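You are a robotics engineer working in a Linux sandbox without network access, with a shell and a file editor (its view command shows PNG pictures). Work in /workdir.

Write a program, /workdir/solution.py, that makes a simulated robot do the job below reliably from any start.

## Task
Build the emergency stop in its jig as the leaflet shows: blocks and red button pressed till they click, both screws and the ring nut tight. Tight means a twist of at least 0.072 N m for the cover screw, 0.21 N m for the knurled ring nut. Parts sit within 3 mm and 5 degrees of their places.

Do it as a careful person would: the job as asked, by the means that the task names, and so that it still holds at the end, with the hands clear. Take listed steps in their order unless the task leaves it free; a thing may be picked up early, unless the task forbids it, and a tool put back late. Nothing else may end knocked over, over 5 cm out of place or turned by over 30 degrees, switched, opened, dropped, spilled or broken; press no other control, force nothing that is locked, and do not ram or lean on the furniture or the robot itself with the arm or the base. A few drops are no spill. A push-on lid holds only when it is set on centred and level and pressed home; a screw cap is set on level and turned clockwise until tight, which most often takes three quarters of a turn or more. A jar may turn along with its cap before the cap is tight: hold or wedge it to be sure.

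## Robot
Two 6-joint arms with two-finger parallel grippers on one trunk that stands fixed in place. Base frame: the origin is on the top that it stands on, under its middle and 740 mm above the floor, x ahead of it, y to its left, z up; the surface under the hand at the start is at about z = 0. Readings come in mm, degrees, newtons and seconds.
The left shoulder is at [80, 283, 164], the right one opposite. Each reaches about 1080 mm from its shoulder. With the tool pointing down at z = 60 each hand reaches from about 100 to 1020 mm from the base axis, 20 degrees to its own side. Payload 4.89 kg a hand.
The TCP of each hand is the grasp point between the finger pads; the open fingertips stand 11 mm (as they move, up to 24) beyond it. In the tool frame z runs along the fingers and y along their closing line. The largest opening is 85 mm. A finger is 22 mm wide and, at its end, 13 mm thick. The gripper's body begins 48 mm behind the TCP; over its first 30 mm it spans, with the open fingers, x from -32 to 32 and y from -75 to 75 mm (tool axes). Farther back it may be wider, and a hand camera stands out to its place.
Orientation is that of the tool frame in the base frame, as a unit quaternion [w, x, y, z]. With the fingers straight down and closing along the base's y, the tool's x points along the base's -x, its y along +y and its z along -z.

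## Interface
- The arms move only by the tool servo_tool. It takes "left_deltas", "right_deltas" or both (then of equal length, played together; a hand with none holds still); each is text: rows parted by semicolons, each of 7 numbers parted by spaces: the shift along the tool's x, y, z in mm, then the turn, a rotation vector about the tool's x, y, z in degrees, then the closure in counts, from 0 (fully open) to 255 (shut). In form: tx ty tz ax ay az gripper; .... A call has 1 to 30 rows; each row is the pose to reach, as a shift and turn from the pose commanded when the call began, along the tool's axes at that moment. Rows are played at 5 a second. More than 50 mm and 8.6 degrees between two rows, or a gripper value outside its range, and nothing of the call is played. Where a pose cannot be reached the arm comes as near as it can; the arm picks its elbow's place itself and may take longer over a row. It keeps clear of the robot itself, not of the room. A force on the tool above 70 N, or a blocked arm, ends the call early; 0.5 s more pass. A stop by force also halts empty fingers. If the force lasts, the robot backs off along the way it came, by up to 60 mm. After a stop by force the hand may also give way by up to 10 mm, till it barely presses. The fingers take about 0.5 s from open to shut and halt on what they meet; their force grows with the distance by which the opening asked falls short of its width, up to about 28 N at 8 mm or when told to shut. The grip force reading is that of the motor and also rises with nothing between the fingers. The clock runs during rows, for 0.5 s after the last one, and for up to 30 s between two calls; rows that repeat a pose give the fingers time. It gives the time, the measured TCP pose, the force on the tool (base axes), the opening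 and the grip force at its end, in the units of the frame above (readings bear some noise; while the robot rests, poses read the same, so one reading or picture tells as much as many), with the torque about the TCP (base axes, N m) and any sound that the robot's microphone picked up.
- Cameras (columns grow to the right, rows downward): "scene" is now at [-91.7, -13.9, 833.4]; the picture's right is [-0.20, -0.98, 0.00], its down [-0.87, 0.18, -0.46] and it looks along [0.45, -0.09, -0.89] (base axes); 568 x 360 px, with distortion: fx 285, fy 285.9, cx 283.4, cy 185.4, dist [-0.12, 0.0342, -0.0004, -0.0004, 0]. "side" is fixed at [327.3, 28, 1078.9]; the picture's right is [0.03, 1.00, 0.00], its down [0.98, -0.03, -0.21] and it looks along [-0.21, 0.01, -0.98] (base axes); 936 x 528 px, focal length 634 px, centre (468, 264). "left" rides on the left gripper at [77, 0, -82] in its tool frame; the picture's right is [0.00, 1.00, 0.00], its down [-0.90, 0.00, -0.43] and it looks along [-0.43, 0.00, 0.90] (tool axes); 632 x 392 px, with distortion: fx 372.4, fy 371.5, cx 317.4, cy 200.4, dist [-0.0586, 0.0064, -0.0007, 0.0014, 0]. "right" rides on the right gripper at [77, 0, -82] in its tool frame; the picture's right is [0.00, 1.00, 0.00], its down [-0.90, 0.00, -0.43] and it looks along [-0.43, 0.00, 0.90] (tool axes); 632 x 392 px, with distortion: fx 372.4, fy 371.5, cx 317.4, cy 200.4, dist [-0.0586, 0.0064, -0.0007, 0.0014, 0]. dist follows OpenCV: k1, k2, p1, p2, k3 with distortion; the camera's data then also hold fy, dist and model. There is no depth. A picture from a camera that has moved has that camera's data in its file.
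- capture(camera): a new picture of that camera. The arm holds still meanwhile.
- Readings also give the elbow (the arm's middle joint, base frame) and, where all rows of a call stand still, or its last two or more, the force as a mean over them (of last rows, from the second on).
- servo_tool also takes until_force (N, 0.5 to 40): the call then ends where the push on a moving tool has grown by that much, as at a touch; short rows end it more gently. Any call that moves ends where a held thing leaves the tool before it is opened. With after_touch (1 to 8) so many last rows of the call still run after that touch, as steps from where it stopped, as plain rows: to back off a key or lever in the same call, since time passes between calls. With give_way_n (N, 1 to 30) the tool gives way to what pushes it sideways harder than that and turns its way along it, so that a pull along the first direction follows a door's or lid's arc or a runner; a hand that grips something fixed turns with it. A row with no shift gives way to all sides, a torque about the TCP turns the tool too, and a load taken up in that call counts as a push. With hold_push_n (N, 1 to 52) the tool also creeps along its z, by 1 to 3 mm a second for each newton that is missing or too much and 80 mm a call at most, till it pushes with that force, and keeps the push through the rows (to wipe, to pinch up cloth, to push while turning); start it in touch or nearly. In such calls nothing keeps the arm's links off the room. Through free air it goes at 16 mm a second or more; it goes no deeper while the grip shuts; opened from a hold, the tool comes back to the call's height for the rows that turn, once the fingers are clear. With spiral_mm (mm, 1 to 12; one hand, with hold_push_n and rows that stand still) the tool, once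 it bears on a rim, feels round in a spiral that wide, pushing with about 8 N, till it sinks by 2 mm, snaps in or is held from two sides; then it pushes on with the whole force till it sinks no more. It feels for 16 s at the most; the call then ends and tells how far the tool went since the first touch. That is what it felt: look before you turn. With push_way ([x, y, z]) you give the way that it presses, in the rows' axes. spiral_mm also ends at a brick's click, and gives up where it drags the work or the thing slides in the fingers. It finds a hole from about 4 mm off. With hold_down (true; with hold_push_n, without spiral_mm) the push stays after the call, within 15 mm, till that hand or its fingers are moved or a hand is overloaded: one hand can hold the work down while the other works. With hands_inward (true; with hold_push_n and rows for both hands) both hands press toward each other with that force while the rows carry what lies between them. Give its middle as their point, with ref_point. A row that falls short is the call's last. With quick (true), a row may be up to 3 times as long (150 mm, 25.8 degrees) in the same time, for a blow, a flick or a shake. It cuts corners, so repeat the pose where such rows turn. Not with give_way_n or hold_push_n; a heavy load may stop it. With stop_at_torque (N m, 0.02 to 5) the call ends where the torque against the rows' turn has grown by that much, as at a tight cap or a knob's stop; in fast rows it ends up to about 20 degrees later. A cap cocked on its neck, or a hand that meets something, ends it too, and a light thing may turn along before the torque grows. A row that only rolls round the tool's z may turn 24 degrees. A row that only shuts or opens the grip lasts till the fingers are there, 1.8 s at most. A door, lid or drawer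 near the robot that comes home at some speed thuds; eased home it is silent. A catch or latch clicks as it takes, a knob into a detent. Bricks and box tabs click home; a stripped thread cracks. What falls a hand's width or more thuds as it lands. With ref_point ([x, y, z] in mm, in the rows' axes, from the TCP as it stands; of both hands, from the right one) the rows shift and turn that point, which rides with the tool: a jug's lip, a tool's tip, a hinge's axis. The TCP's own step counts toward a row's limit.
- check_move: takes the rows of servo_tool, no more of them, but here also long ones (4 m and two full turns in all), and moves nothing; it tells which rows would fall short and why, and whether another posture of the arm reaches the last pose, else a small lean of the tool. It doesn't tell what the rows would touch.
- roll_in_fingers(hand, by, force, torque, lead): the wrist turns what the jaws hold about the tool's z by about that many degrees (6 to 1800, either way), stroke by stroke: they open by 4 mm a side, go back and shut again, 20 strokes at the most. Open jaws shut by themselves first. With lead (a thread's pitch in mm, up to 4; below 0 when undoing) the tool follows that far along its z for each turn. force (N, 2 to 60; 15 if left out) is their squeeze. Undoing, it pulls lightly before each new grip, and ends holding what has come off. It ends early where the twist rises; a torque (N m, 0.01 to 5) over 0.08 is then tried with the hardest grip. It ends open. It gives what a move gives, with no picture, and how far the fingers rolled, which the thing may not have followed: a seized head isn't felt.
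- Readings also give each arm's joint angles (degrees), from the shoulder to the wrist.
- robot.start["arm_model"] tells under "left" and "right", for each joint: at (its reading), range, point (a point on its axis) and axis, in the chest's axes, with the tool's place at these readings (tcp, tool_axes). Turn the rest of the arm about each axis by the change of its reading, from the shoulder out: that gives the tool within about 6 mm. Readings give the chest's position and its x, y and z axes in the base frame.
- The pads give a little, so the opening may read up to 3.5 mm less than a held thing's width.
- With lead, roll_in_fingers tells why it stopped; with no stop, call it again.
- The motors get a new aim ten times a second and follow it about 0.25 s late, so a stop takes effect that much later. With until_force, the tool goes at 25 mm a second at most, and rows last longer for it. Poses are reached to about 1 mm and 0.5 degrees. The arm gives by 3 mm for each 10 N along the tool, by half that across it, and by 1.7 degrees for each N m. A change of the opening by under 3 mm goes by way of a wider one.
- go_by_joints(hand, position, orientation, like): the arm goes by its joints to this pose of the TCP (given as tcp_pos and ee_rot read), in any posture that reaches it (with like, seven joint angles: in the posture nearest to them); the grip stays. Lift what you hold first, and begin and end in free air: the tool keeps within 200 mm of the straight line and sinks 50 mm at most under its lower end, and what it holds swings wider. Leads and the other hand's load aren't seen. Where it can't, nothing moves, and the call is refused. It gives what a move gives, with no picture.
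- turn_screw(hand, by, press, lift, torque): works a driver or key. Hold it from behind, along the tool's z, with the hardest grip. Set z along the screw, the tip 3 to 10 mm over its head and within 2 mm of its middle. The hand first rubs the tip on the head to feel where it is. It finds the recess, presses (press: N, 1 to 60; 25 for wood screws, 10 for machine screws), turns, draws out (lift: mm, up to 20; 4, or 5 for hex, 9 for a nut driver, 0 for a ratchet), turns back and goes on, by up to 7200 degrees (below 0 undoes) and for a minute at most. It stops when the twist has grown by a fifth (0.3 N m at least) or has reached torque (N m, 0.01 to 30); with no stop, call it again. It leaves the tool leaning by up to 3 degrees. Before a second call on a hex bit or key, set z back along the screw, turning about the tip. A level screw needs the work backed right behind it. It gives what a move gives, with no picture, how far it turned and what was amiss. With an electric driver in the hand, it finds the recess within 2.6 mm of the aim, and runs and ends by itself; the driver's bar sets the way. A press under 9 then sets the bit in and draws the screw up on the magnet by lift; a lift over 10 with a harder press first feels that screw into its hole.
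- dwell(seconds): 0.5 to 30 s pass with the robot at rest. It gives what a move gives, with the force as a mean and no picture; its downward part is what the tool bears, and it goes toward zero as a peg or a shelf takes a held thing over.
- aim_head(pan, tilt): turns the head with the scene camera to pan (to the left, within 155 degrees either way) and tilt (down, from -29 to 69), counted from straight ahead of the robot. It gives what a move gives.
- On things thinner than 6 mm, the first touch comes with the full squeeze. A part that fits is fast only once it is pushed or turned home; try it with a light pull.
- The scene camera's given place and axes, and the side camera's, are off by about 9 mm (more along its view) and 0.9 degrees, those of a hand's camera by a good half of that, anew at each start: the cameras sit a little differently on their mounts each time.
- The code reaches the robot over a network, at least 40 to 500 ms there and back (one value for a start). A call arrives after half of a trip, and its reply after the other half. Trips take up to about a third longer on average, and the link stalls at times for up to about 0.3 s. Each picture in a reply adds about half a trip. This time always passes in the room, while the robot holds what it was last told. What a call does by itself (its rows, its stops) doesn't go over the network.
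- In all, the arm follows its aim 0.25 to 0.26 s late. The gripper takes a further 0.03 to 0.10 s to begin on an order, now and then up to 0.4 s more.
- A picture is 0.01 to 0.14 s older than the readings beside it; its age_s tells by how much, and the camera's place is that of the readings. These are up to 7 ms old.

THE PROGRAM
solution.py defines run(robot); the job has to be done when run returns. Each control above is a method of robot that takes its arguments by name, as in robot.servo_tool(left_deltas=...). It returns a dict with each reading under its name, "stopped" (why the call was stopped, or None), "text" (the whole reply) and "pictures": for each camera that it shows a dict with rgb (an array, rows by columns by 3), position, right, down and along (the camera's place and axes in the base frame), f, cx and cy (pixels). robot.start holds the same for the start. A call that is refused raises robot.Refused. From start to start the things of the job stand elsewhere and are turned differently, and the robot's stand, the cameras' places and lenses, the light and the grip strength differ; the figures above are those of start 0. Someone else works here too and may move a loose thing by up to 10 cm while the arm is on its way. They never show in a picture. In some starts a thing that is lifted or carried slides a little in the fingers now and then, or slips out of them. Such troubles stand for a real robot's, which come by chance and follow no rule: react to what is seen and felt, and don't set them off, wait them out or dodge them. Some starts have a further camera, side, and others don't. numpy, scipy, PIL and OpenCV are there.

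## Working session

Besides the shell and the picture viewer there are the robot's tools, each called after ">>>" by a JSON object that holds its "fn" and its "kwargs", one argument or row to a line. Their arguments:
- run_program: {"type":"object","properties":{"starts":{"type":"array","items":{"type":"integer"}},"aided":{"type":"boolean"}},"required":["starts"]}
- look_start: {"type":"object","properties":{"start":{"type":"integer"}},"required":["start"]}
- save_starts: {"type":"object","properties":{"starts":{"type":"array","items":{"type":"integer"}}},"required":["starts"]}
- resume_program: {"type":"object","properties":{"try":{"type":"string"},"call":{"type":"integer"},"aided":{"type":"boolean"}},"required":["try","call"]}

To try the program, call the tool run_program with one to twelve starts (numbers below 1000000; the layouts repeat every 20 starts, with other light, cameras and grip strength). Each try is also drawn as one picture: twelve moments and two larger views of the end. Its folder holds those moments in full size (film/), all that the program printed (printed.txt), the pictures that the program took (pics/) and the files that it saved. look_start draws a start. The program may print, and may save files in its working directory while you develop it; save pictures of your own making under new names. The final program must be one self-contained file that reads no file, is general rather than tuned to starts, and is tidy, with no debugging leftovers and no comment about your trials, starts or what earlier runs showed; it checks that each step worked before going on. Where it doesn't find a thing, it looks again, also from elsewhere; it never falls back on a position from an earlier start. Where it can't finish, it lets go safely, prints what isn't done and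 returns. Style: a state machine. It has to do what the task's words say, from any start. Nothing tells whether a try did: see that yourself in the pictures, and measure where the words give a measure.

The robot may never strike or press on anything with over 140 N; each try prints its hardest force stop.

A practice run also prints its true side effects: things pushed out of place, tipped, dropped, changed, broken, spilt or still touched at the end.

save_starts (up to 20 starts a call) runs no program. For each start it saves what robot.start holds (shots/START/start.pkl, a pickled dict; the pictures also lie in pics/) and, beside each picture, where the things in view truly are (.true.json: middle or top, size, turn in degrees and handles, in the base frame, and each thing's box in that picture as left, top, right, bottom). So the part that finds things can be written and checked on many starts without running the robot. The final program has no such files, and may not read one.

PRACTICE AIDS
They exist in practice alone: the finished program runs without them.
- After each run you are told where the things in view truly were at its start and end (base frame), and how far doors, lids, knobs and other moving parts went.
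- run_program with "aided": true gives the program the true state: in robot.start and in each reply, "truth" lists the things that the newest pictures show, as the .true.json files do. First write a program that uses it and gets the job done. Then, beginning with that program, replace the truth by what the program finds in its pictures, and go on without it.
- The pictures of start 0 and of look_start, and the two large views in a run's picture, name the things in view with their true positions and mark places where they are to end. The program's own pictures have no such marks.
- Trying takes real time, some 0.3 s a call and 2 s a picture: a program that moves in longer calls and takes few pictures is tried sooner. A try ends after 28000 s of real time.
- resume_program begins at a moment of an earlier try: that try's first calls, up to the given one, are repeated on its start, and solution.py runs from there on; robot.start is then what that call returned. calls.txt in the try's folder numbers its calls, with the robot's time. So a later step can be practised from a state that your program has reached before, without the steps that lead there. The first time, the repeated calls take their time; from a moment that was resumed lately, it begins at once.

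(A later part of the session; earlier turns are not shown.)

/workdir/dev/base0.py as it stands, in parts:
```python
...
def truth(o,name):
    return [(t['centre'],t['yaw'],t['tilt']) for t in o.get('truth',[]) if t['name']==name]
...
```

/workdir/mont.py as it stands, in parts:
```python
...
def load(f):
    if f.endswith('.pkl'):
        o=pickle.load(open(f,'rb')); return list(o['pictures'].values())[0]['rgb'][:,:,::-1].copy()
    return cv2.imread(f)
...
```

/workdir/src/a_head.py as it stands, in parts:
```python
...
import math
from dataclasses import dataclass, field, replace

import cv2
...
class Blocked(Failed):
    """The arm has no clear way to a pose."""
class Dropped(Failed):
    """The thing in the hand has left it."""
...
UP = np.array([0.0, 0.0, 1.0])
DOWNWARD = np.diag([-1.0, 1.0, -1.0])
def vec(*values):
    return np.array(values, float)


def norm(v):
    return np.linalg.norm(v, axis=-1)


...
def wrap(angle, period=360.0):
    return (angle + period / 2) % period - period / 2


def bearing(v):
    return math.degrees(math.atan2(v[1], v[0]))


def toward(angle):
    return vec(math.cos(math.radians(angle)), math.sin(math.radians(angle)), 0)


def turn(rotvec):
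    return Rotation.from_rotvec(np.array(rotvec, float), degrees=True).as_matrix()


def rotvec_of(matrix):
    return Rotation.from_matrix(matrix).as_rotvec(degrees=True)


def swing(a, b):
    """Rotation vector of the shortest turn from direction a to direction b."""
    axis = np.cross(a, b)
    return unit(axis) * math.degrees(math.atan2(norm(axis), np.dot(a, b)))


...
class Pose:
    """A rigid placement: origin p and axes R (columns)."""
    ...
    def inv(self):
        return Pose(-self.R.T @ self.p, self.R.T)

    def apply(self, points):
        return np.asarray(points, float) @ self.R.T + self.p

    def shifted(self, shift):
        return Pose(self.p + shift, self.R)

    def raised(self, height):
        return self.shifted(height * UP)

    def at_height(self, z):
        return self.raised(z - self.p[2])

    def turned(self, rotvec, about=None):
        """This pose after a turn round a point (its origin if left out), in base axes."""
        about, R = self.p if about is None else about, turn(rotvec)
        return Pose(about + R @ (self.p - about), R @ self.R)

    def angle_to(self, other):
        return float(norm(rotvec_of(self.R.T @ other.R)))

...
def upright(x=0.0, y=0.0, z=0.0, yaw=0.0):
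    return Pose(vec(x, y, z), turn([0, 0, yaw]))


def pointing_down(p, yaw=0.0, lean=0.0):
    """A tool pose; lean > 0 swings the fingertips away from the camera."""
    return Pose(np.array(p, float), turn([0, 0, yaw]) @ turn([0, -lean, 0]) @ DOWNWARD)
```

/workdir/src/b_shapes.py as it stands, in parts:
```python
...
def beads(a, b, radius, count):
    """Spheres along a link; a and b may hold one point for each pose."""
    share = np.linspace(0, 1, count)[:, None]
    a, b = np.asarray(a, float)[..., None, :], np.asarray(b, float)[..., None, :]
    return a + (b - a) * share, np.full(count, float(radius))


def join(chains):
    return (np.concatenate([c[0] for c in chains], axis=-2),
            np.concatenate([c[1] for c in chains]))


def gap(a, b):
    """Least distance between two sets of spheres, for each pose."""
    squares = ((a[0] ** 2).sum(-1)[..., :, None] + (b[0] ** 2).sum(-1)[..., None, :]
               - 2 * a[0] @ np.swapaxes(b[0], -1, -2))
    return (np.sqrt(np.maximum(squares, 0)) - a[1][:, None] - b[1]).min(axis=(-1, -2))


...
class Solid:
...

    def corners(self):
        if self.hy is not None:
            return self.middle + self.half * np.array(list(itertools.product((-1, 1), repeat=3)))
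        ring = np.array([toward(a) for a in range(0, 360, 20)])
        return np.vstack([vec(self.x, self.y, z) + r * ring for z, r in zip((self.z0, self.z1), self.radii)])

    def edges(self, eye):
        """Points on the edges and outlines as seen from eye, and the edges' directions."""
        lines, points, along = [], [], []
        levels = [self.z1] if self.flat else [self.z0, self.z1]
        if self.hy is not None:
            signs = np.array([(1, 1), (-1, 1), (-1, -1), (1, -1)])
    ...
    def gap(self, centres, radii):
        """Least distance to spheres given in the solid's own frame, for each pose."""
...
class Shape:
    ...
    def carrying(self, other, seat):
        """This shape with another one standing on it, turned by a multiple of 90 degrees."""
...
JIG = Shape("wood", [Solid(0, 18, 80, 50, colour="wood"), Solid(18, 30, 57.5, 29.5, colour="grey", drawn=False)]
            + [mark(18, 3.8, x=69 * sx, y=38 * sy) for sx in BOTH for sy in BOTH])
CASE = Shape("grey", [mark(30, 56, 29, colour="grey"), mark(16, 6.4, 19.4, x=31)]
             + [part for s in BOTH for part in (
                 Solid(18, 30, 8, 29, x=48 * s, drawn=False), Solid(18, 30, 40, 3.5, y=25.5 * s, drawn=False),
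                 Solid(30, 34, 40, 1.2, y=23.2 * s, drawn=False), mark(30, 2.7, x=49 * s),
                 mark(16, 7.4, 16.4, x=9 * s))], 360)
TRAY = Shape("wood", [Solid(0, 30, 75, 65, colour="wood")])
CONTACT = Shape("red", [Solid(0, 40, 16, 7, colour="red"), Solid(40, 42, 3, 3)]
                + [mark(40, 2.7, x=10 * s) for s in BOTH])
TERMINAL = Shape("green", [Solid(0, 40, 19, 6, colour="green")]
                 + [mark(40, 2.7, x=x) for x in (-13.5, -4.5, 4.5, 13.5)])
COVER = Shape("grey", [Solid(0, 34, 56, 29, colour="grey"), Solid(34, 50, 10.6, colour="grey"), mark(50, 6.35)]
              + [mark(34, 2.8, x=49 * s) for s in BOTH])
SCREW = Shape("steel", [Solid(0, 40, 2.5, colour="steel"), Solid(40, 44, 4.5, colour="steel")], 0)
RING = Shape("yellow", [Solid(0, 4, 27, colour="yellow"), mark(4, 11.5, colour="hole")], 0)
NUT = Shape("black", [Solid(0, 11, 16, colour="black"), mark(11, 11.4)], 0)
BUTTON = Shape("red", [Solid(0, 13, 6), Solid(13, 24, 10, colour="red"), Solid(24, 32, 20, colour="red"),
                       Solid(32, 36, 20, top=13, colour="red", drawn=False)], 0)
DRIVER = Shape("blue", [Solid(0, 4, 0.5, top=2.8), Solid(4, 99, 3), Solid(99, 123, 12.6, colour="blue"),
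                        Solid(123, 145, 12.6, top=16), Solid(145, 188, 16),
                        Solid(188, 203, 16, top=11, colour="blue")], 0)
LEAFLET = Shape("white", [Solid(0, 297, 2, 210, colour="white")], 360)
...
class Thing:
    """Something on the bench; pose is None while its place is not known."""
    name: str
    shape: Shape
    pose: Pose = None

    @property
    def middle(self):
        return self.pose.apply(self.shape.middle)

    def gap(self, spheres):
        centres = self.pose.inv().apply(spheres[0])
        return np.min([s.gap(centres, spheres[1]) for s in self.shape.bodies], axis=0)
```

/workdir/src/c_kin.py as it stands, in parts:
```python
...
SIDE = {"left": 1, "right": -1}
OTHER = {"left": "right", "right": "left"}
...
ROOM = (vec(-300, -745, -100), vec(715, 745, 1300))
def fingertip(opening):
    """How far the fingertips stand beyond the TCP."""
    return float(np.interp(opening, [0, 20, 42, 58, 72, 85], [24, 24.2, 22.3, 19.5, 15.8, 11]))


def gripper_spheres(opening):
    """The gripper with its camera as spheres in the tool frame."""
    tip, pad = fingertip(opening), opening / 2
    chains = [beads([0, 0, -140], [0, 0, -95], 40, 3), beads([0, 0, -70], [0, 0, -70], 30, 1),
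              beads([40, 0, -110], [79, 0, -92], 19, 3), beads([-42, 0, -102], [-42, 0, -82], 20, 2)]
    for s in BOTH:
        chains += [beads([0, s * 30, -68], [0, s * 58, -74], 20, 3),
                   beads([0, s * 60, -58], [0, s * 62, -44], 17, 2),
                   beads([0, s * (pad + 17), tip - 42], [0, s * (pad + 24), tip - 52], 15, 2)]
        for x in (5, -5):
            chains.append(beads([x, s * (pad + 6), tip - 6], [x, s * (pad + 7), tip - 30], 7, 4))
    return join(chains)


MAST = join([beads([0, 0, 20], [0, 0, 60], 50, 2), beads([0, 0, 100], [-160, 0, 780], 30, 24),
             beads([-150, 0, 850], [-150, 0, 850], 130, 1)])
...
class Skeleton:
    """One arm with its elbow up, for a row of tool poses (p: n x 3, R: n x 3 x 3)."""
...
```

```bash
cd /workdir; python3 - <<'E'
s=open('src/c_kin.py').read()
old=s[s.index("        for x in (5, -5):"):s.index("    return join(chains)\n\n\nMAST")]
new='''        for x in BOTH:
            chains += [beads([4.5 * x, s * (pad + 6.5), tip - 6.5], [4.5 * x, s * (pad + 7.5), tip - 30], 6.5, 4),
                       beads([10 * x, s * (pad + 1), tip - 1], [10 * x, s * (pad + 12), tip - 1], 1, 2)]
'''
s=s.replace(old,new)
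open('src/c_kin.py','w').write(s)
E
cat > src/e_motion.py <<'E'


# ------------------------------------------------------------------ motion

FREE_GAP = 14.0     # kept from things on the way between two places
PARKED_GAP = 40.0   # kept between the arms on top of what the robot itself asks for


@dataclass(eq=False)
class Load:
    """A thing in the fingers, its pose in the tool frame and its width."""
    thing: Thing
    pose: Pose
    width: float


def tool_spheres(opening, load=None):
    spheres = gripper_spheres(opening)
    if load is None:
        return spheres
    centres, radii = load.thing.shape.spheres()
    return join([spheres, (load.pose.apply(centres), radii)])


def arms_gap(a, b):
    """By how much two arms (sphere groups) are farther apart than the robot asks for."""
    links_a, links_b = join(a[:3]), join(b[:3])
    return np.min([gap(links_a, links_b) - 48, gap(links_a, b[3]) - 25,
                   gap(a[3], links_b) - 25, gap(a[3], b[3]) - 25], axis=0)


class Arm:
    """One arm: its readings, the pose it was last sent to (aim), and its moves."""

    def __init__(self, rig, hand):
        self.rig, self.hand = rig, hand
        start = rig.readings
        self.base = np.add(start["arm_model"][hand]["point"][0], start["chest position"])
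        self.aim, self.aim_doubt = self.pose, 1.0
        self.mount = self.pose.inv() @ camera_pose(start["pictures"][hand])
        self.opening, self.load = 85.0, None

    def read(self, name):
        return np.array(self.rig.readings[f"{self.hand}_{name}"], float)

    @property
    def pose(self):
        return Pose(self.read("tcp_pos"), Rotation.from_quat(np.roll(self.read("ee_rot"), -1)).as_matrix())

    @property
    def force(self):
        return self.read("contact_force")

    @property
    def width(self):
        return float(self.read("width"))

    @property
    def partner(self):
        return self.rig.arms[OTHER[self.hand]]

    # What the arm takes up, and how much room it has.

    def skeleton(self, poses):
        return Skeleton(self.hand, self.base, np.array([q.p for q in poses]), np.array([q.R for q in poses]))

    def tool(self):
        return tool_spheres(max(self.width, self.opening), self.load)

    def body(self, poses=None, tool=None):
        return self.skeleton(poses or [self.pose]).spheres(tool or self.tool())

    def own_room(self, poses, tool):
        """By how much each gap to the arm itself, the mast and the walls exceeds its least (poses x kinds)."""
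        bones = self.skeleton(poses)
        upper, fore, wrist, hand = bones.spheres(tool)
        centres, radii = whole = join([upper, fore, wrist, hand])
        walls = np.minimum(centres - ROOM[0], ROOM[1] - centres).min(-1) - radii
        column = beads(self.partner.base - 120 * UP, self.partner.base + 15 * UP, 62, 4)
        return np.c_[np.where(bones.reachable, 500, -500), gap(wrist, upper) - 45, gap(hand, upper) - 22,
                     gap(hand, fore) - 10, gap(whole, MAST) - 12, gap(hand, column) - 25,
                     walls[:, len(upper[1]):].min(1)]

    def bench_room(self, poses, tool, without=()):
        """The least gap to the bench and the things on it, for each pose."""
        centres, radii = spheres = join(self.body(poses, tool)[1:])
        lowest = (centres[..., 2] - radii).min(1)
        gaps = [lowest - self.rig.floor]
        for thing in self.rig.standing():
            if thing not in without and thing.top + 60 > lowest.min():
                gaps.append(thing.gap(spheres) - thing.doubt)
        return np.min(gaps, axis=0)

    def room(self, poses, tool):
        return np.c_[self.own_room(poses, tool), self.bench_room(poses, tool) - FREE_GAP,
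                     arms_gap(self.body(poses, tool), self.partner.body())]

    def stations(self, heights, roll):
        """Upright poses round the arm's base, with its last joint at this angle."""
        spots = [pointing_down(self.base * (1 - UP) + radius * toward(angle) + z * UP)
                 for z in heights for radius in (290, 390, 490, 590) for angle in range(-140, 141, 20)]
        return [pointing_down(q.p, heading + roll) for q, heading in zip(spots, self.skeleton(spots).heading)]

    # Paths.

    def between(self, a, b, step, angle=8.0):
        """Poses after a up to b, turning the way that the last joint can go."""
        bones = self.skeleton([a, b])
        leans, yaws = [swing(-UP, q.R[:, 2]) for q in (a, b)], []
        for q, lean, rough in zip((a, b), leans, bones.heading + bones.roll):
            yaws.append(rough + wrap(bearing((turn(-lean) @ q.R @ DOWNWARD)[:, 0]) - rough))
        count = max(1, math.ceil(norm(b.p - a.p) / step),
                    math.ceil((norm(leans[1] - leans[0]) + abs(yaws[1] - yaws[0])) / angle))
        share = np.arange(1, count + 1)[:, None] / count
        axes = turn(leans[0] + share * (leans[1] - leans[0])) @ turn((yaws[0] + share * (yaws[1] - yaws[0])) * UP)
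        return [Pose(p, R @ DOWNWARD) for p, R in zip(a.p + share * (b.p - a.p), axes)]

    def route(self, goal, tool):
        """The corners of a clear way to the goal: a lazy search over a grid of stations."""
        ends = [self.aim, goal]
        end_room = self.room(ends, tool)
        if end_room[1].min() < -FREE_GAP:
            raise Blocked(f"the {self.hand} arm has no room at its goal")
        lifts = [(end.at_height(z), np.minimum(room, 0)) for end, room in zip(ends, end_room)
                 for z in (end.p[2] + 40, 200, 270, 340, 430, 540, 650) if z > end.p[2]]
        rolls = np.clip(self.skeleton(ends).roll, -150, 150)
        grid = [q for roll in rolls for q in self.stations((220, 340, 480, 650), roll)]
        nodes = ends + [q for q, _ in lifts] + grid
        room = self.room(nodes, tool)
        least = np.vstack([end_room] + [r for _, r in lifts] + [0 * room[-len(grid):]])
        keep = np.flatnonzero((room >= np.minimum(least, 0) - 1).all(1))
        nodes, least = [nodes[i] for i in keep], np.minimum(room[keep], 0) - 1.5
        bones = self.skeleton(nodes)
        places = np.c_[bones.p, 1.5 * bones.roll, 2 * bones.heading, 100 * bones.R[:, :, 2]]
        costs, clear = norm(places[:, None] - places) + 60, set()
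        for _ in range(400):
            before = dijkstra(costs, indices=1, return_predecessors=True)[1]
            way = [0]
            while way[-1] not in (1, -9999):
                way.append(before[way[-1]])
            if way[-1] != 1:
                break
            for i, j in zip(way, way[1:]):
                if (i, j) not in clear:
                    poses = [nodes[i]] + self.between(nodes[i], nodes[j], 16, 6)
                    if (np.abs(np.diff(self.skeleton(poses).roll)).max() > 40
                            or (self.room(poses, tool) < np.minimum(least[i], least[j])).any()):
                        costs[i, j] = costs[j, i] = 0
                        break
                    clear.add((i, j))
            else:
                return [nodes[i] for i in way]
        raise Blocked(f"the {self.hand} arm finds no clear way")

    # Moves.

    def rows(self, poses):
        closure = int(round(np.clip(3 * (85 - self.opening), 0, 255)))
        steps = [self.aim.inv() @ q for q in poses]
        return "; ".join(" ".join(f"{v:.2f}" for v in (*d.p, *rotvec_of(d.R))) + f" {closure}" for d in steps)

    def send(self, poses, **options):
        """Plays one call's worth of poses; tells whether it was stopped on the way."""
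        reply = self.rig.call("servo_tool", **{f"{self.hand}_deltas": self.rows(poses)}, **options)
        goal, here = poses[-1], self.pose
        self.aim_doubt += 0.02 + (norm(goal.p - self.aim.p) / 200) ** 2
        stopped = bool(reply["stopped"]) or "out of reach" in reply["text"]
        if stopped or "hold_push_n" in options:
            self.take_aim()
        elif norm(self.force) < 2:
            trust = self.aim_doubt / (self.aim_doubt + 1)
            self.aim_doubt *= 1 - trust
            self.aim = goal.turned(trust * rotvec_of(here.R @ goal.R.T)).shifted(trust * (here.p - goal.p))
        else:
            self.aim = goal
        self.check_load()
        return stopped

    def take_aim(self):
        """After a call that steered by itself: the aim is the pose without the arm's give."""
        here = self.pose
        give = here.R.T @ self.force * vec(0.15, 0.15, 0.3) * (norm(self.force) > 2)
        self.aim, self.aim_doubt = here.shifted(-here.R @ give), 2.0

    def check_load(self):
        if self.load and self.opening == 0 and self.width < 0.35 * self.load.width:
            thing, self.load.thing.pose = self.load.thing, None
            self.load = None
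            raise Dropped(f"the {thing.name} has left the {self.hand} hand")

    def play(self, poses, **options):
        while poses:
            count = 1
            while count < min(30, len(poses)) and self.aim.angle_to(poses[count]) < 165:
                count += 1
            if self.send(poses[:count], **options):
                return True
            poses = poses[count:]
        return False

    def line(self, goal, step=25.0, rest=0):
        """Straight to the goal, through free air."""
        if self.play(self.between(self.aim, goal, step) + [goal] * rest):
            raise Blocked(f"the {self.hand} arm was stopped short of its goal")

    def touch(self, goal, force=3.0, step=4.0):
        """Slowly toward the goal; tells whether something was met first."""
        return self.play(self.between(self.aim, goal, step), until_force=force)

    def settle(self, goal, within=0.35):
        """To the goal, correcting sideways until the reading agrees with it."""
        self.line(goal, 10)
        for _ in range(6):
            error = (self.pose.p - goal.p) * (1 - UP)
            if norm(error) < within:
                break
            self.line(self.aim.shifted(-0.6 * error))

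    def travel(self, goal, opening=None):
        """To the goal by a clear way; the other arm moves aside if it has to."""
        if opening is not None:
            self.opening = opening
        self.make_room([goal])
        corners = self.route(goal, self.tool())
        poses = [q for a, b in zip(corners, corners[1:]) for q in self.between(a, b, 32 if self.load else 45)]
        if self.play(poses + [goal] * 2):
            raise Blocked(f"the {self.hand} arm was stopped on its way")

    def open(self, opening):
        self.opening = opening
        self.send([self.aim] * 2)

    def parking(self, body):
        """Where this arm can stand clear of the other one's body (at several poses), best first."""
        spots = self.stations((430, 650), float(np.clip(self.skeleton([self.aim]).roll[0], -120, 120)))
        tool = self.tool()
        fits = np.c_[self.own_room(spots, tool), self.bench_room(spots, tool) - 2 * FREE_GAP].min(1) > 5
        spots = [self.aim] + [q for q, ok in zip(spots, fits) if ok]
        mine = self.body(spots, tool)
        gaps = np.min([arms_gap(mine, [(c[i], r) for c, r in body]) for i in range(len(body[0][0]))], axis=0)
        costs = np.array([norm(q.p - self.aim.p) for q in spots]) - 20 * np.minimum(gaps, 2 * PARKED_GAP)
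        if gaps[0] > PARKED_GAP:
            costs[0] = -np.inf
        return [(spots[i], gaps[i]) for i in np.argsort(costs) if gaps[i] > 0]

    def make_room(self, poses, tool=None):
        """Parks the other arm where it leaves room for this one at these poses."""
        other = self.partner
        for attempt in range(2):
            for spot, _ in other.parking(self.body([self.aim] + poses, tool))[:4]:
                if spot is other.aim or other.try_route(spot):
                    return
            if attempt == 0 and not any(self.try_route(q) for q, _ in self.parking(other.body())[1:4]):
                break
        raise Blocked(f"the {other.hand} arm cannot get out of the way")

    def try_route(self, goal):
        try:
            corners = self.route(goal, self.tool())
        except Blocked:
            return False
        return not self.play([q for a, b in zip(corners, corners[1:]) for q in self.between(a, b, 45)])


class Rig:
    """The robot, its latest readings and what is known of the bench."""

    def __init__(self, robot, things):
        self.robot, self.readings, self.things = robot, dict(robot.start), things
        self.floor = 300.0      # the hands stay above this until the bench has been seen
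        self.arms = {hand: Arm(self, hand) for hand in SIDE}

    def call(self, control, **arguments):
        try:
            reply = getattr(self.robot, control)(**arguments)
        except self.robot.Refused as refusal:
            raise Blocked(f"{control} was refused: {refusal}") from refusal
        self.readings.update(reply)
        return reply

    def standing(self):
        """The things whose place is known and that are in no hand."""
        held = [arm.load.thing for arm in self.arms.values() if arm.load]
        return [t for t in self.things if t.pose is not None and t not in held]
E
cat runs/027_start6/log.txt | head -30; cat runs/029_start6/log.txt | head; grep -h "out of reach" runs/*/log.txt | head -3
```

```text
roll t 571.4 [129.5, 50.4, 96.4] yaw -90.0 tilt [-0.2 -0.6] F [0.6, 0.6, 0.8] T [-0.01, 0.0, -0.02] w 47.2 gf 0.1 fingers rolled: 360.0 | strokes: 4
[([130.0, 50.0, 76.0], 104.0, 0)] [([129.0, 50.0, 66.0], -90.0, 0)] [([130.0, 50.0, 55.0], -90.0, 0), ([130.0, 99.0, 46.0], 70.0, 0), ([90.0, -190.0, 27.0], 90.0, 0)]
roll t 599.9 [129.7, 50.9, 96.2] yaw -90.3 tilt [-0.5 -0.5] F [0.0, -0.4, -0.5] T [0.0, -0.02, -0.01] w 47.2 gf 0.0 fingers rolled: 360.0 | strokes: 4
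[([130.0, 50.0, 75.0], 104.0, 0)] [([129.0, 50.0, 66.0], -90.0, 0)] [([130.0, 50.0, 55.0], -90.0, 0), ([130.0, 99.0, 46.0], 70.0, 0), ([90.0, -190.0, 27.0], 90.0, 0)]
roll t 628.7 [130.5, 50.1, 95.7] yaw -90.5 tilt [-1.1 -0.4] F [0.1, -0.1, -0.4] T [0.0, 0.01, 0.0] w 47.2 gf 0.1 fingers rolled: 360.0 | strokes: 4
[([130.0, 50.0, 73.0], 105.0, 0)] [([130.0, 51.0, 66.0], -90.0, 0)] [([130.0, 50.0, 55.0], -91.0, 0), ([130.0, 99.0, 46.0], 70.0, 0), ([90.0, -190.0, 27.0], 90.0, 0)]
roll t 641.0 [130.6, 50.3, 95.7] yaw -103.3 tilt [-1.  -0.5] F [-0.5, -0.8, -0.9] T [0.03, -0.02, -0.03] w 47.2 gf 0.2 fingers rolled: 2.0 | strokes: 2 | stopped: the twist at the wrist rose to the torque asked for
[([130.0, 50.0, 73.0], 91.0, 0)] [([130.0, 51.0, 66.0], -90.0, 0)] [([130.0, 50.0, 55.0], -90.0, 0), ([130.0, 99.0, 46.0], 71.0, 0), ([90.0, -190.0, 27.0], 90.0, 0)]
4 [0.21, 0.17, 0.16, 0.15] [-0.3, -3.5, 0.0] [([130.0, 50.0, 74.0], 90.0, 0)] [([130.0, 51.0, 66.0], -91.0, 0)] [([130.0, 50.0, 55.0], -91.0, 0)] 
8 [0.14, 0.17, 0.09, 0.12] [-0.7, -2.5, 0.7] [([130.0, 50.0, 74.0], 90.0, 0)] [([130.0, 51.0, 66.0], -91.0, 0)] [([130.0, 50.0, 55.0], -91.0, 0)] 
12 [0.11, 0.05, 0.05, 0.05] [-0.2, -2.0, 0.0] [([130.0, 50.0, 74.0], 90.0, 0)] [([130.0, 51.0, 66.0], -91.0, 0)] [([130.0, 50.0, 55.0], -91.0, 0)] 
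16 [0.34, 0.24, 0.19, 0.16] [-0.9, -0.9, -0.3] [([130.0, 50.0, 74.0], 90.0, 0)] [([130.0, 51.0, 66.0], -91.0, 0)] [([130.0, 50.0, 55.0], -91.0, 0)] 
20 [0.47, 0.32, 0.2, 0.19] [-2.2, -1.4, -0.2] [([130.0, 50.0, 74.0], 89.0, 0)] [([130.0, 51.0, 66.0], -91.0, 0)] [([130.0, 50.0, 55.0], -91.0, 0)] 
24 [0.42, 0.28, 0.26, 0.17] [-2.2, -2.9, -0.2] [([130.0, 51.0, 74.0], 88.0, 1)] [([130.0, 51.0, 67.0], -91.0, 1)] [([130.0, 50.0, 56.0], -91.0, 1)] 
28 [0.36, 0.18, 0.18, 0.14] [-0.9, -2.3, -0.5] [([130.0, 50.0, 74.0], 88.0, 0)] [([130.0, 51.0, 66.0], -91.0, 0)] [([130.0, 50.0, 55.0], -91.0, 0)] 
32 [0.26, 0.18, 0.23, 0.21] [-1.3, -2.5, 0.6] [([131.0, 50.0, 74.0], 88.0, 1)] [([130.0, 51.0, 67.0], -91.0, 1)] [([130.0, 50.0, 56.0], -91.0, 1)] 
36 [0.25, 0.13, 0.14, 0.11] [-1.1, -0.5, -0.1] [([131.0, 50.0, 74.0], 87.0, 1)] [([130.0, 51.0, 66.0], -91.0, 1)] [([130.0, 50.0, 56.0], -91.0, 1)] 
40 [0.19, 0.14, 0.11, 0.12] [-0.3, -0.7, 0.2] [([131.0, 50.0, 74.0], 87.0, 1)] [([130.0, 51.0, 66.0], -91.0, 1)] [([130.0, 50.0, 55.0], -91.0, 1)] 
44 [0.05, 0.03, 0.03, 0.04] [0.0, -1.1, 0.0] [([130.0, 50.0, 74.0], 87.0, 0)] [([130.0, 51.0, 66.0], -91.0, 0)] [([130.0, 50.0, 55.0], -91.0, 0)] 
 t 678.0 [130.4, 50.0, 110.4] yaw -89.9 tilt [-0.4  0.1] F [-0.3, 1.9, 9.2] T [0.09, 0.24, -0.01] w 39.9 gf 30.6 heard: snap
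[([130.0, 50.0, 85.0], 90.0, 1)]
 t 678.9 [130.5, 49.9, 110.4] yaw -89.9 tilt [-0.6  0.1] F [-3.4, 1.8, 8.1] T [0.06, 0.29, 0.07] w 39.9 gf 30.6 
[([131.0, 50.0, 85.0], 90.0, 1)]
 t 679.8 [130.5, 49.9, 110.4] yaw -89.8 tilt [-0.6  0.1] F [-4.4, 1.0, 12.1] T [0.06, 0.29, 0.02] w 39.9 gf 30.8 
[([131.0, 50.0, 85.0], 90.0, 0)]
 t 680.7 [130.6, 49.9, 110.4] yaw -89.8 tilt [-0.6  0.1] F [-4.8, 2.0, 14.2] T [0.07, 0.33, 0.02] w 39.9 gf 30.9 
[([131.0, 50.0, 85.0], 90.0, 0)]
 t 681.6 [130.6, 49.9, 110.3] yaw -89.8 tilt [-0.6  0.1] F [-5.9, 3.2, 18.2] T [0.11, 0.33, 0.0] w 39.9 gf 30.7 
[([131.0, 50.0, 85.0], 90.0, 0)]
!! right hand out of reach, approached as far as the arm can: row 6 (row 6: the arm would meet the other arm; short by 4.0 mm and 1.0 degrees)
!! right hand out of reach, approached as far as the arm can: row 1 (row 1: the arm would meet the other arm; short by 18.0 mm and 2.0 degrees)
!! right hand out of reach, approached as far as the arm can: row 1 (row 1: the arm would meet the other arm; short by 29.0 mm and 3.0 degrees)
```

```bash
cd /workdir; python3 - <<'E'
s=open('src/b_shapes.py').read()
s=s.replace('''    """Something on the bench; pose is None while its place is not known."""
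    name: str
    shape: Shape
    pose: Pose = None
''','''    """Something on the bench; pose is None while its place is not known."""
    name: str
    shape: Shape
    pose: Pose = None
    ground: float = 0.0     # the height of what it stands on
    doubt: float = 0.0      # how far off its pose may be

    @property
    def top(self):
        return self.pose.apply(self.shape.corners)[:, 2].max()
''')
s=s.replace('''    def corners(self):
        return np.vstack([s.corners() for s in self.bodies])

    @property
    def middle(self):
        corners = self.corners()
        return (corners.min(0) + corners.max(0)) / 2

    def spheres(self):
        return join([s.spheres() for s in self.bodies])
''','''    @cached_property
    def corners(self):
        return np.vstack([s.corners for s in self.bodies])

    @cached_property
    def middle(self):
        return (self.corners.min(0) + self.corners.max(0)) / 2

    @cached_property
    def spheres(self):
        return join([s.spheres() for s in self.bodies])
''')
s=s.replace('''    def corners(self):
        if self.hy is not None:''','''    @cached_property
    def corners(self):
        if self.hy is not None:''')
s=s.replace('''    @property
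    def middle(self):
        return vec(self.x''','''    @cached_property
    def middle(self):
        return vec(self.x''')
s=s.replace('''    @property
    def half(self):''','''    @cached_property
    def half(self):''')
open('src/b_shapes.py','w').write(s)
s=open('src/a_head.py').read()
s=s.replace("from dataclasses import dataclass, field, replace\n","from dataclasses import dataclass, replace\nfrom functools import cached_property\n")
open('src/a_head.py','w').write(s)
s=open('src/e_motion.py').read()
s=s.replace("load.thing.shape.spheres()","load.thing.shape.spheres")
open('src/e_motion.py','w').write(s)
E
cat > src/f_grips.py <<'E'


# ------------------------------------------------------------------- grips

HOVER = 75.0        # the hand looks at a thing from this far behind its grip
LEANS = (0, 8, -8, 16, -16, 28, -28, 45, -45, 55, -55)


@dataclass
class Pinch:
    """Where the pads close on a shape."""
    z: float                # the height on the shape
    width: float
    depth: float            # how far beyond the TCP that point then lies
    across: float = None    # the closing line's bearing on the shape; None if it is round
    offsets: tuple = (0,)   # shifts along the pads that still hold
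    cost: float = 0.0


BLOCK_OFFSETS = (0, 4, -4)
PINCHES = {
    CONTACT: [Pinch(33, 32, 16, 0, BLOCK_OFFSETS), Pinch(33, 14, 17, 90, (0, 8, -8), cost=45)],
    TERMINAL: [Pinch(33, 38, 15.5, 0, BLOCK_OFFSETS), Pinch(33, 12, 17, 90, (0, 10, -10), cost=45)],
    COVER: [Pinch(22, 58, 10, 90, (0, 12, -12, 25, -25))],
    SCREW: [Pinch(42, 9, 18.5)],
    RING: [Pinch(2, 54, 17.5)],
    NUT: [Pinch(6.5, 32, 19)],
    BUTTON: [Pinch(28, 40, 15.5)],
    DRIVER: [Pinch(140, 33, 11, offsets=(0, 10, -10, 20, 30))],
}


@dataclass(eq=False)
class Grip:
    """One way to take a thing, and the tool's pose where the thing is to go."""
    tool: Pose
    width: float
    opening: float
    cost: float
    arm: Arm = None
    end: Pose = None

    @property
    def hover(self):
        return self.tool.shifted(-HOVER * self.tool.R[:, 2])


def lean_of(tool):
    return 180 - tool.tilt


def closing_lines(thing, pinch):
    """The bearings of the level lines along which the jaws can close on the thing."""
    if pinch.across is None and abs(thing.pose.R[2, 2]) > 0.98:
        return thing.pose.yaw + np.arange(0, 360, 15)
    line = np.cross(UP, thing.pose.R[:, 2]) if pinch.across is None else thing.pose.R @ toward(pinch.across)
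    return [bearing(line), bearing(-line)] if abs(line[2]) < 0.2 else []


def grips_on(thing, leans=LEANS):
    grips = []
    for pinch in PINCHES[thing.shape]:
        point = thing.pose.apply(pinch.z * UP)
        for line, lean, offset in itertools.product(closing_lines(thing, pinch), leans, pinch.offsets):
            tool = pointing_down(point + offset * toward(line + 90), line - 90, lean)
            tool = tool.shifted(-pinch.depth * tool.R[:, 2])
            lowest = tool.apply([(x, 0, fingertip(pinch.width)) for x in (-11, 11)])[:, 2].min()
            lift = max(0.0, thing.ground + 1.5 - lowest)
            cost = pinch.cost + 1.5 * abs(lean) + 0.8 * abs(offset) + 3 * lift
            grips += [Grip(tool.raised(lift), pinch.width, pinch.width + spare, cost + extra)
                      for spare, extra in ((18, 0), (9, 20))]
    return grips


def strain(arm, poses, tool, without=()):
    """A cost for each pose: infinite where the arm cannot stand, small where it has ample room."""
    own, bench = arm.own_room(poses, tool).min(1), arm.bench_room(poses, tool, without)
    bar = MAST_BAR.gap(*arm.body(poses, tool)[3])
    cost = np.maximum(25 - own, 0) + 2 * np.maximum(6 - bench, 0) + 0.5 * np.clip(-bar, 0, 30)
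    return np.where((own > 0) & (bench > 0), cost, np.inf)


def crowding(arm, poses, tool):
    """A cost for the room that the other arm can leave to this one at these poses."""
    gaps = [g for _, g in arm.partner.parking(arm.body(poses, tool))]
    return max(0.0, PARKED_GAP - max(gaps)) if gaps else np.inf


def reachable_grips(arms, thing, grips):
    """The grips that one of the arms can take, cheapest first."""
    found = []
    for arm, opening in itertools.product(arms, {g.opening for g in grips}):
        some, tool = [g for g in grips if g.opening == opening], tool_spheres(opening)
        costs = np.max([strain(arm, [g.tool.shifted(-back * g.tool.R[:, 2]) for g in some], tool, [thing])
                        for back in (0, 25, HOVER)], axis=0)
        fits = thing.gap(arm.body([g.tool for g in some], tool)[3]) > 0
        found += [replace(g, arm=arm, cost=g.cost + cost + 0.02 * norm(g.tool.p - arm.aim.p))
                  for g, cost, ok in zip(some, costs, fits) if ok and cost < np.inf]
    return sorted(found, key=lambda g: g.cost)


def best_end(arm, load, seats):
    """The best tool pose that brings the load to one of the seats (pose, cost), and its cost."""
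    ends = [(seat @ load.pose.inv(), cost) for seat, cost in seats]
    ends = [(end, cost) for end, cost in ends if lean_of(end) < 60]
    if not ends:
        return None, np.inf
    poses, tool = [end for end, _ in ends], tool_spheres(load.width + 8)
    costs = np.max([strain(arm, [q.raised(h) for q in poses], tool, [load.thing]) for h in (0, 60)], axis=0)
    costs += [cost + 1.5 * lean_of(end) for end, cost in ends]
    return poses[np.argmin(costs)], costs.min()


def choose_grip(arms, thing, seats, shunned=()):
    """The cheapest way to take the thing and bring it to one of the seats, or None."""
    best = None
    for grip in reachable_grips(arms, thing, grips_on(thing)):
        if best and grip.cost > best.cost - 10:
            break
        if any(g.arm is grip.arm and g.tool.angle_to(grip.tool) < 12 for g in shunned):
            continue
        end, cost = best_end(grip.arm, Load(thing, grip.tool.inv() @ thing.pose, grip.width), seats)
        cost += grip.cost
        if cost < (best.cost if best else np.inf):
            cost += crowding(grip.arm, [grip.tool, grip.hover], tool_spheres(grip.opening))
            cost += crowding(grip.arm, [end, end.raised(60)], tool_spheres(grip.opening))
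            if cost < (best.cost if best else np.inf):
                best = replace(grip, end=end, cost=cost)
    return best
E
cat > src/d_vision.py <<'E'


# ------------------------------------------------------------------ vision

def camera_pose(picture):
    u, _, vt = np.linalg.svd(np.c_[picture["right"], picture["down"], picture["along"]])
    return Pose(np.array(picture["position"], float), u @ vt)
E
cat > dev/truth.py <<'E'
def true_things(T):
    """Things from a list of truth entries (upright parts)."""
    out=[]; seen=set()
    for t in T:
        key=(t['name'],tuple(t['centre']))
        if key in seen: continue
        seen.add(key); n=t['name']; x,y,z=t['centre']; yaw=t['yaw']
        if n=='contact block': out.append(Thing('contact',CONTACT,upright(x,y,0,yaw+90)))
        elif n=='terminal block': out.append(Thing('terminal',TERMINAL,upright(x,y,0,yaw+90)))
        elif n=='switch cover': out.append(Thing('cover',COVER,upright(x,y,0,yaw)))
        elif 'nut' in n: out.append(Thing('nut',NUT,upright(x,y,30,yaw),30))
        elif 'button' in n: out.append(Thing('button',BUTTON,upright(x,y,20,yaw),30))
        elif n=='leaflet':
            out.append(Thing('leaflet',LEAFLET,upright(x,y,0,yaw+90)@Pose(vec(-92,0,0),turn([0,27,0])),0,15))
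        elif 'driver' in n:
            R=turn([0,0,yaw])@turn([0,-87.5,0]); out.append(Thing('driver',DRIVER,Pose(vec(x,y,15)-101.5*R[:,2]-1.5*UP,R)))
        elif 'ring' in n:
            s=1 if yaw<0 else -1; out.append(Thing('ring',RING,upright(x,y,42,yaw),30))
            out.append(Thing('tray',TRAY,upright(x-28*s,y-35*s,0,yaw)))
            out.append(Thing('jig',JIG,upright(x-28*s,y+215*s,0,yaw)))
            out.append(Thing('case',CASE,upright(x-28*s,y+215*s,0,yaw)))
            for dy in(15,-25): out.append(Thing('screw',SCREW,upright(x-68*s,y+dy*s,5,yaw),30))
    return out
E
cat > dev/lib.py <<'E'
import glob,os,json,pickle,time,sys
for f in sorted(glob.glob('/workdir/src/*.py'))+['/workdir/dev/truth.py']: exec(compile(open(f).read(),f,'exec'))
np.set_printoptions(precision=2,suppress=True,linewidth=170)
class Fake:
    """Kinematic stand-in for the robot."""
    class Refused(Exception): pass
    def __init__(s,start):
        s.start=start; s.now=dict(start); s.n=0; s.rows=0
    def servo_tool(s,**kw):
        s.n+=1
        for h in SIDE:
            if h+'_deltas' in kw:
                rows=np.array([r.split() for r in kw[h+'_deltas'].split(';')],float); s.rows+=len(rows)
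                P=[Pose(vec(0,0,0),np.eye(3))]+[Pose(r[:3],turn(r[3:6])) for r in rows]
                for a,b in zip(P,P[1:]): assert norm(a.p-b.p)<50 and a.angle_to(b)<8.6,(norm(a.p-b.p),a.angle_to(b))
                q=Pose(np.array(s.now[h+'_tcp_pos']),Rotation.from_quat(np.roll(s.now[h+'_ee_rot'],-1)).as_matrix())@P[-1]
                s.now[h+'_tcp_pos']=list(q.p); s.now[h+'_ee_rot']=list(np.roll(Rotation.from_matrix(q.R).as_quat(),1)); s.now[h+'_width']=85-rows[-1,6]/3
        s.now['stopped']=None; s.now['text']=''
        return dict(s.now)
def start_truth(s):
    T=[]
    for f in glob.glob(f'/workdir/shots/{s}/pics/*.true.json'): T+=json.load(open(f))['things']
    return T
def tyaw(q): return round(bearing((turn(-swing(-UP,q.R[:,2]))@q.R@DOWNWARD)[:,0]))
E
cat > dev/t_plan.py <<'E'
exec(open('/workdir/dev/lib.py').read())
for s in map(int,sys.argv[1:]):
    st=pickle.load(open(f'shots/{s}/start.pkl','rb')); things=true_things(start_truth(s)); rob=Fake(st); rig=Rig(rob,things); rig.floor=0
    for t in things: t.doubt=max(t.doubt,1)
    case=[t for t in things if t.name=='case'][0]
    for h,a in rig.arms.items(): a.line(a.aim.at_height(430))
    for h,a in rig.arms.items(): a.travel(pointing_down([230,190*SIDE[h],480],180))
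    out=[]
    for name,seat,per,allow in [('contact',upright(-9,0,10,90),180,0),('contact',upright(9,0,10,90),180,0),('terminal',upright(31,0,10,90),180,0),('cover',upright(0,0,30,0),180,0),
        ('screw',upright(49,0,24),15,7),('screw',upright(-49,0,24),15,7),('ring',upright(0,0,64),180,3),('nut',upright(0,0,68),15,5),('button',upright(0,0,67.5),15,0)]:
        t0=time.time()
        seats=[(case.pose@seat.turned([0,0,a]).raised(allow),0) for a in range(0,360,per)]
        G=[(choose_grip(rig.arms.values(),t,seats),t) for t in things if t.name==name]; G=[g for g in G if g[0]]
        t1=time.time()
        if not G: out.append(f'{name} NONE'); continue
        g,t=min(G,key=lambda g:g[0].cost); a=g.arm; msg=''
        try:
            a.make_room([g.tool,g.hover],tool_spheres(g.opening)); a.travel(g.hover,g.opening); a.line(g.tool); a.load=Load(t,g.tool.inv()@t.pose,g.width); a.opening=g.width; a.line(g.tool.raised(50))
            a.make_room([g.end,g.end.raised(60)]); a.travel(g.end.raised(60)); a.line(g.end); a.load=None; a.line(g.end.raised(60))
        except Blocked as e: msg=str(e); a.load=None
        things.remove(t); case.shape=case.shape.carrying(t.shape,seat)
        out.append(f'{name} {a.hand[0]} y{tyaw(g.tool)} l{lean_of(g.tool):.0f} w{g.width}/{g.opening} >{tyaw(g.end)} c{g.cost:.0f} {t1-t0:.1f}+{time.time()-t1:.1f}s {msg}')
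    print(s,rob.n,rob.rows,'\n    '.join(['']+out))
E
python3 dev/t_plan.py 0 2 7
```

```text
0 72 571 
    contact r y177 l0 w32/50 >-90 c22 2.9+1.3s 
    contact r y6 l0 w32/50 >90 c30 1.6+1.7s 
    terminal r y94 l0 w38/56 >-90 c67 2.4+2.0s 
    cover r y95 l0 w58/76 >-90 c13 0.9+1.1s 
    screw r y-180 l0 w9/27 >30 c12 3.3+0.9s 
    screw l y-180 l0 w9/27 >30 c21 1.6+1.3s 
    ring l y-150 l0 w54/72 >-150 c11 1.5+1.1s 
    nut l y3 l0 w32/50 >105 c11 1.5+0.9s 
    button l y30 l0 w40/58 >-150 c13 1.4+1.0s 
2 68 480 
    contact r y77 l0 w32/50 >90 c17 1.6+0.9s 
    contact r y75 l0 w32/50 >90 c13 0.8+0.9s 
    terminal r y-158 l0 w38/56 >90 c11 0.8+1.0s 
    cover r y91 l8 w58/76 >90 c32 0.6+0.9s 
    screw r y0 l0 w9/27 >-150 c12 2.8+1.1s 
    screw r y0 l0 w9/27 >-150 c12 1.4+0.9s 
    ring r y0 l0 w54/72 >0 c12 1.3+0.9s 
    nut r y174 l0 w32/50 >-150 c21 1.2+1.0s 
    button r y-180 l0 w40/58 >0 c6 1.1+0.8s 
7 62 499 
    contact l y145 l0 w32/50 >-90 c42 2.4+0.8s 
    contact NONE
    terminal r y112 l8 w38/56 >-90 c102 2.4+1.4s 
    cover r y-103 l0 w58/76 >-90 c13 0.8+1.1s 
    screw r y-180 l0 w9/27 >30 c12 3.0+0.9s 
    screw l y-180 l0 w9/27 >30 c20 1.7+1.5s 
    ring l y-180 l0 w54/72 >-180 c12 1.7+1.1s 
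    nut l y-154 l0 w32/50 >-135 c11 1.6+0.9s 
    button l y30 l0 w40/58 >-150 c13 1.5+1.0s 
```

```bash
cd /workdir; export OMP_NUM_THREADS=1 OPENBLAS_NUM_THREADS=1; (python3 dev/t_plan.py 1 3 4 5 6 8 9 10 11 > v/p1.txt &  python3 dev/t_plan.py 12 13 14 15 16 17 18 19 > v/p2.txt; wait); cat v/p1.txt v/p2.txt | awk '/^[0-9]/{print;next} {c=0; if(match($0,/ c[0-9]+ /)) c=substr($0,RSTART+2,RLENGTH-3)+0; if(c>35||/NONE|arm/) print}'
```

```text
1 69 563 
    contact r y179 l0 w32/50 >-90 c37 1.1+1.2s 
    terminal r y35 l0 w38/56 >-90 c62 1.9+1.3s 
3 61 482 
    contact l y-22 l0 w32/50 >-90 c49 0.9+0.9s 
    terminal NONE
4 73 649 
    contact r y-165 l0 w32/50 >-90 c36 1.0+1.2s 
    terminal r y166 l0 w38/56 >-90 c46 1.4+1.0s 
5 73 649 
    terminal r y73 l8 w38/56 >-90 c93 2.2+1.3s 
6 70 574 
    terminal l y-77 l0 w38/56 >-90 c45 1.6+1.0s 
8 73 681 
9 71 612 
    terminal r y60 l0 w38/56 >-90 c62 1.7+1.3s 
10 71 571 
    terminal r y117 l0 w38/56 >-90 c53 1.5+1.3s 
11 68 517 
    terminal l y17 l16 w38/56 >90 c87 1.1+0.9s 
    cover r y21 l8 w58/76 >90 c43 0.7+1.5s 
12 73 647 
    contact r y9 l0 w32/50 >-90 c90 2.4+5.0s 
    terminal r y2 l0 w38/56 >90 c45 1.2+1.4s 
13 71 594 
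    contact r y30 l0 w32/50 >-90 c41 1.5+1.1s 
    terminal r y-143 l0 w38/56 >-90 c50 1.4+1.3s 
14 65 500 
    terminal r y124 l0 w38/56 >90 c45 1.5+1.4s 
15 71 616 
    terminal l y173 l0 w38/56 >-90 c44 1.4+1.0s 
16 64 470 
17 63 566 
    contact NONE
18 69 570 
    contact r y28 l0 w32/50 >-90 c43 1.4+1.1s 
    terminal r y19 l16 w38/47 >-90 c148 1.3+0.9s 
19 68 517 
    terminal l y-40 l0 w38/56 >-90 c45 1.6+1.0s 
```

```bash
cd /workdir; cat >> src/f_grips.py <<'E'


def free_spots(rig, thing):
    """The roomiest places on the bench, between the arms' bases and the other things."""
    others = [t for t in rig.standing() if t is not thing]
    bases = np.array([arm.base * (1 - UP) for arm in rig.arms.values()])
    outline = np.vstack([bases] + [t.pose.apply(t.shape.corners) for t in others if t.shape is not LEAFLET])
    hull = cv2.convexHull(outline[:, :2].astype(np.float32))
    spots = np.array([(x, y, 20.0) for x in range(-100, 500, 20) for y in range(-400, 401, 20)
                      if cv2.pointPolygonTest(hull, (x, y), True) > 15])
    dots = spots[:, None], np.zeros(1)
    room = np.min([t.gap(dots) for t in others] + [gap(dots, MAST) - 30, gap(dots, (bases, np.full(2, 170)))], axis=0)
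    return [spots[i] * (1 - UP) for i in np.argsort(-room)[:12:4]]
E
cat > dev/t_plan2.py <<'E'
exec(open('/workdir/dev/lib.py').read())
for s,xy in [(3,(82,302)),(7,(69,263)),(17,(105,-292)),(18,(31,87)),(12,(-6,283)),(7,(13,284))]:
    st=pickle.load(open(f'shots/{s}/start.pkl','rb')); things=true_things(start_truth(s)); rob=Fake(st); rig=Rig(rob,things); rig.floor=0
    for t in things: t.doubt=max(t.doubt,1)
    for h,a in rig.arms.items(): a.line(a.aim.at_height(430))
    for h,a in rig.arms.items(): a.travel(pointing_down([230,190*SIDE[h],480],180))
    t=min(things,key=lambda t:norm(t.pose.p[:2]-xy))
    sp=free_spots(rig,t); print(s,t.name,sp)
    G=reachable_grips(rig.arms.values(),t,grips_on(t))
    for g in G[:8]: print('   ',g.arm.hand,tyaw(g.tool),round(lean_of(g.tool)),g.width,g.opening,round(g.cost),g.arm.own_room([g.tool],tool_spheres(g.opening)),crowding(g.arm,[g.tool,g.hover],tool_spheres(g.opening)))
    g=choose_grip(rig.arms.values(),t,[(upright(*p,a),0) for p in sp for a in range(0,360,45)])
    if g: print(g.arm.hand,tyaw(g.tool),round(lean_of(g.tool)),g.width,g.opening,round(g.cost),g.end.p)
E
export OMP_NUM_THREADS=1; python3 dev/t_plan2.py
```

```text
3 terminal [array([240., 140.,   0.]), array([120., 200.,   0.]), array([ 60., 200.,   0.])]
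    right 112 16 12 30 105 [[500.   242.56 417.49  82.37  69.76  10.26 124.11]] 29.73665318819907
    right 112 28 12 30 106 [[500.   236.48 404.98  88.93  65.65  19.07 122.59]] 20.927247481799313
    right 112 16 12 30 107 [[500.   243.72 418.82  82.27  64.3    0.5  124.11]] 39.49741404599301
    right 112 28 12 30 108 [[500.   233.85 402.68  89.11  62.5   29.02 122.59]] 10.980925603944897
    left 112 28 12 30 119 [[500.    24.56  10.14  62.34 144.45 498.72  62.83]] 0.0
    right 112 28 12 30 124 [[500.   238.81 406.61  88.74  66.53   9.14 122.59]] 30.862546403881026
    left 112 45 12 30 125 [[500.    64.87  22.27  59.5  133.16 495.31 121.16]] 0.0
    right 112 16 12 21 125 [[500.   242.56 417.49  82.37  69.76  10.26 123.37]] 29.73665318819907
right 112 16 12 30 159 [254.69 140.    49.34]
7 contact [array([260., -20.,   0.]), array([260.,   0.,   0.]), array([240., -40.,   0.])]
    right -167 16 32 50 65 [[500.   244.06 418.85  59.64  53.82   0.28 125.49]] 39.722869224093984
    right 13 16 32 50 65 [[500.   244.06 418.85  59.64  53.82   0.28 125.49]] 39.722869224093984
    right 103 8 14 32 72 [[500.   241.64 417.33  76.88  66.08  22.96 125.49]] 17.043603280981984
    right 103 0 14 32 72 [[500.   243.22 408.9   73.71  67.13  16.9  126.84]] 23.10446008728175
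    right 103 0 14 32 74 [[500.   243.14 410.18  73.71  62.3    9.1  126.84]] 30.903255095653748
    right -167 28 32 50 76 [[500.   243.69 414.9   48.34  42.28   3.98 123.86]] 36.0220552777573
    right 13 28 32 50 76 [[500.   243.69 414.9   48.34  42.28   3.98 123.86]] 36.0220552777573
    right 103 8 14 32 76 [[500.   240.64 415.06  76.92  60.77  30.79 125.49]] 9.205567126983311
right 103 0 14 32 95 [268. -20.  50.]
17 contact [array([ 160., -200.,    0.]), array([ 160., -180.,    0.]), array([240.,  80.,   0.])]
    left -103 16 14 32 90 [[500.   241.21 416.08  80.85  75.88  23.69 124.28]] 16.308902767938463
    left -103 16 14 32 91 [[500.   242.39 417.22  80.77  71.45  15.75 124.28]] 24.245096328729943
    left -103 8 14 32 92 [[500.   244.44 420.63  77.18  65.48   8.98 125.49]] 31.02161733565373
    left -103 8 14 32 94 [[500.   244.34 420.59  77.15  60.9    1.05 125.49]] 38.947973701196744
    right -103 28 14 32 96 [[500.    25.89  25.88  59.24 140.02 492.53  73.26]] 0.0
    left -103 28 14 32 100 [[500.   232.36 400.97  86.4   60.08  36.03 122.75]] 3.9699082308971327
    right -103 28 14 32 103 [[500.    31.77  33.58  59.68 135.04 485.01  83.85]] 0.0
    left -103 16 14 32 106 [[500.   243.37 418.36  80.7   67.05   7.83 124.28]] 32.17243425481247
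left -103 16 14 32 130 [ 147.31 -200.     49.34]
18 terminal [array([ 280., -280.,    0.]), array([ 260., -260.,    0.]), array([140., 200.,   0.])]
    left -71 0 12 30 78 [[500.    63.27 115.99  73.71   9.3  370.11 126.66]] 0.0
    left 19 16 38 47 85 [[500.    50.44 114.55  86.99   0.51 351.14 124.51]] 0.0
    left -161 16 38 47 85 [[500.    50.44 114.55  86.99   0.51 351.14 124.51]] 0.0
    left -71 8 12 30 85 [[500.    29.67 103.46  73.66  14.2  383.72 125.32]] 0.0
    right 19 16 38 47 86 [[500.   203.74 338.89  84.58   0.51 163.04 124.51]] 0.0
    right -161 16 38 47 86 [[500.   203.74 338.89  84.58   0.51 163.04 124.51]] 0.0
    left -71 8 12 30 87 [[500.    36.86 113.26  73.66   4.7  374.13 125.32]] 0.0
    left -71 0 12 21 98 [[500.    63.27 115.99  73.71  10.03 370.11 125.89]] 0.0
left -71 0 12 30 78 [ 290. -280.   50.]
12 contact [array([260., 280.,   0.]), array([260., 300.,   0.]), array([220., 260.,   0.])]
    right 9 0 32 50 36 [[500.   242.91 417.98  73.71  49.11   3.07 128.1 ]] 36.93421362174003
    right -171 0 32 50 36 [[500.   242.91 417.98  73.71  49.11   3.07 128.1 ]] 36.93421362174003
    right 9 0 32 50 36 [[500.   242.91 417.99  73.71  49.67   6.24 128.1 ]] 33.762356323161626
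    right -171 0 32 50 36 [[500.   242.91 417.99  73.71  49.67   6.24 128.1 ]] 33.762356323161626
    right 9 8 32 50 41 [[500.   243.18 418.59  66.5   52.79  13.35 126.75]] 26.64807970721199
    right -171 8 32 50 41 [[500.   243.18 418.59  66.5   52.79  13.35 126.75]] 26.64807970721199
    right 9 8 32 50 41 [[500.   243.19 418.61  66.51  52.1   10.   126.75]] 29.998318023258108
    right -171 8 32 50 41 [[500.   243.19 418.61  66.51  52.1   10.   126.75]] 29.998318023258108
right 9 0 32 50 69 [260. 284.  49.]
7 terminal [array([260.,   0.,   0.]), array([260.,  60.,   0.]), array([240., -40.,   0.])]
    right 112 0 38 56 30 [[500.   242.92 415.76  73.71  47.85   8.05 128.65]] inf
    right 112 0 38 56 31 [[500.   242.96 415.6   73.71  50.36  11.02 128.65]] inf
    right 112 8 38 56 33 [[500.   244.44 420.62  77.34  62.58  17.19 127.29]] 24.466251880667016
    right 112 8 38 56 34 [[500.   244.17 420.29  77.36  62.96  19.82 127.29]] 21.25348098516514
    right 112 0 38 56 38 [[500.   242.88 415.66  73.71  45.37   4.29 128.65]] inf
    right 112 16 38 56 38 [[500.   241.33 416.1   81.15  40.1   24.71 126.02]] 15.285898142054009
    right 112 8 38 56 40 [[500.   244.4  420.6   77.32  60.4   13.39 127.29]] 27.644471458545553
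    right 112 16 38 56 41 [[500.   240.33 415.54  81.19  37.36  28.21 126.02]] 11.794126610561946
right 112 8 38 56 67 [260.    -6.16  48.35]
```

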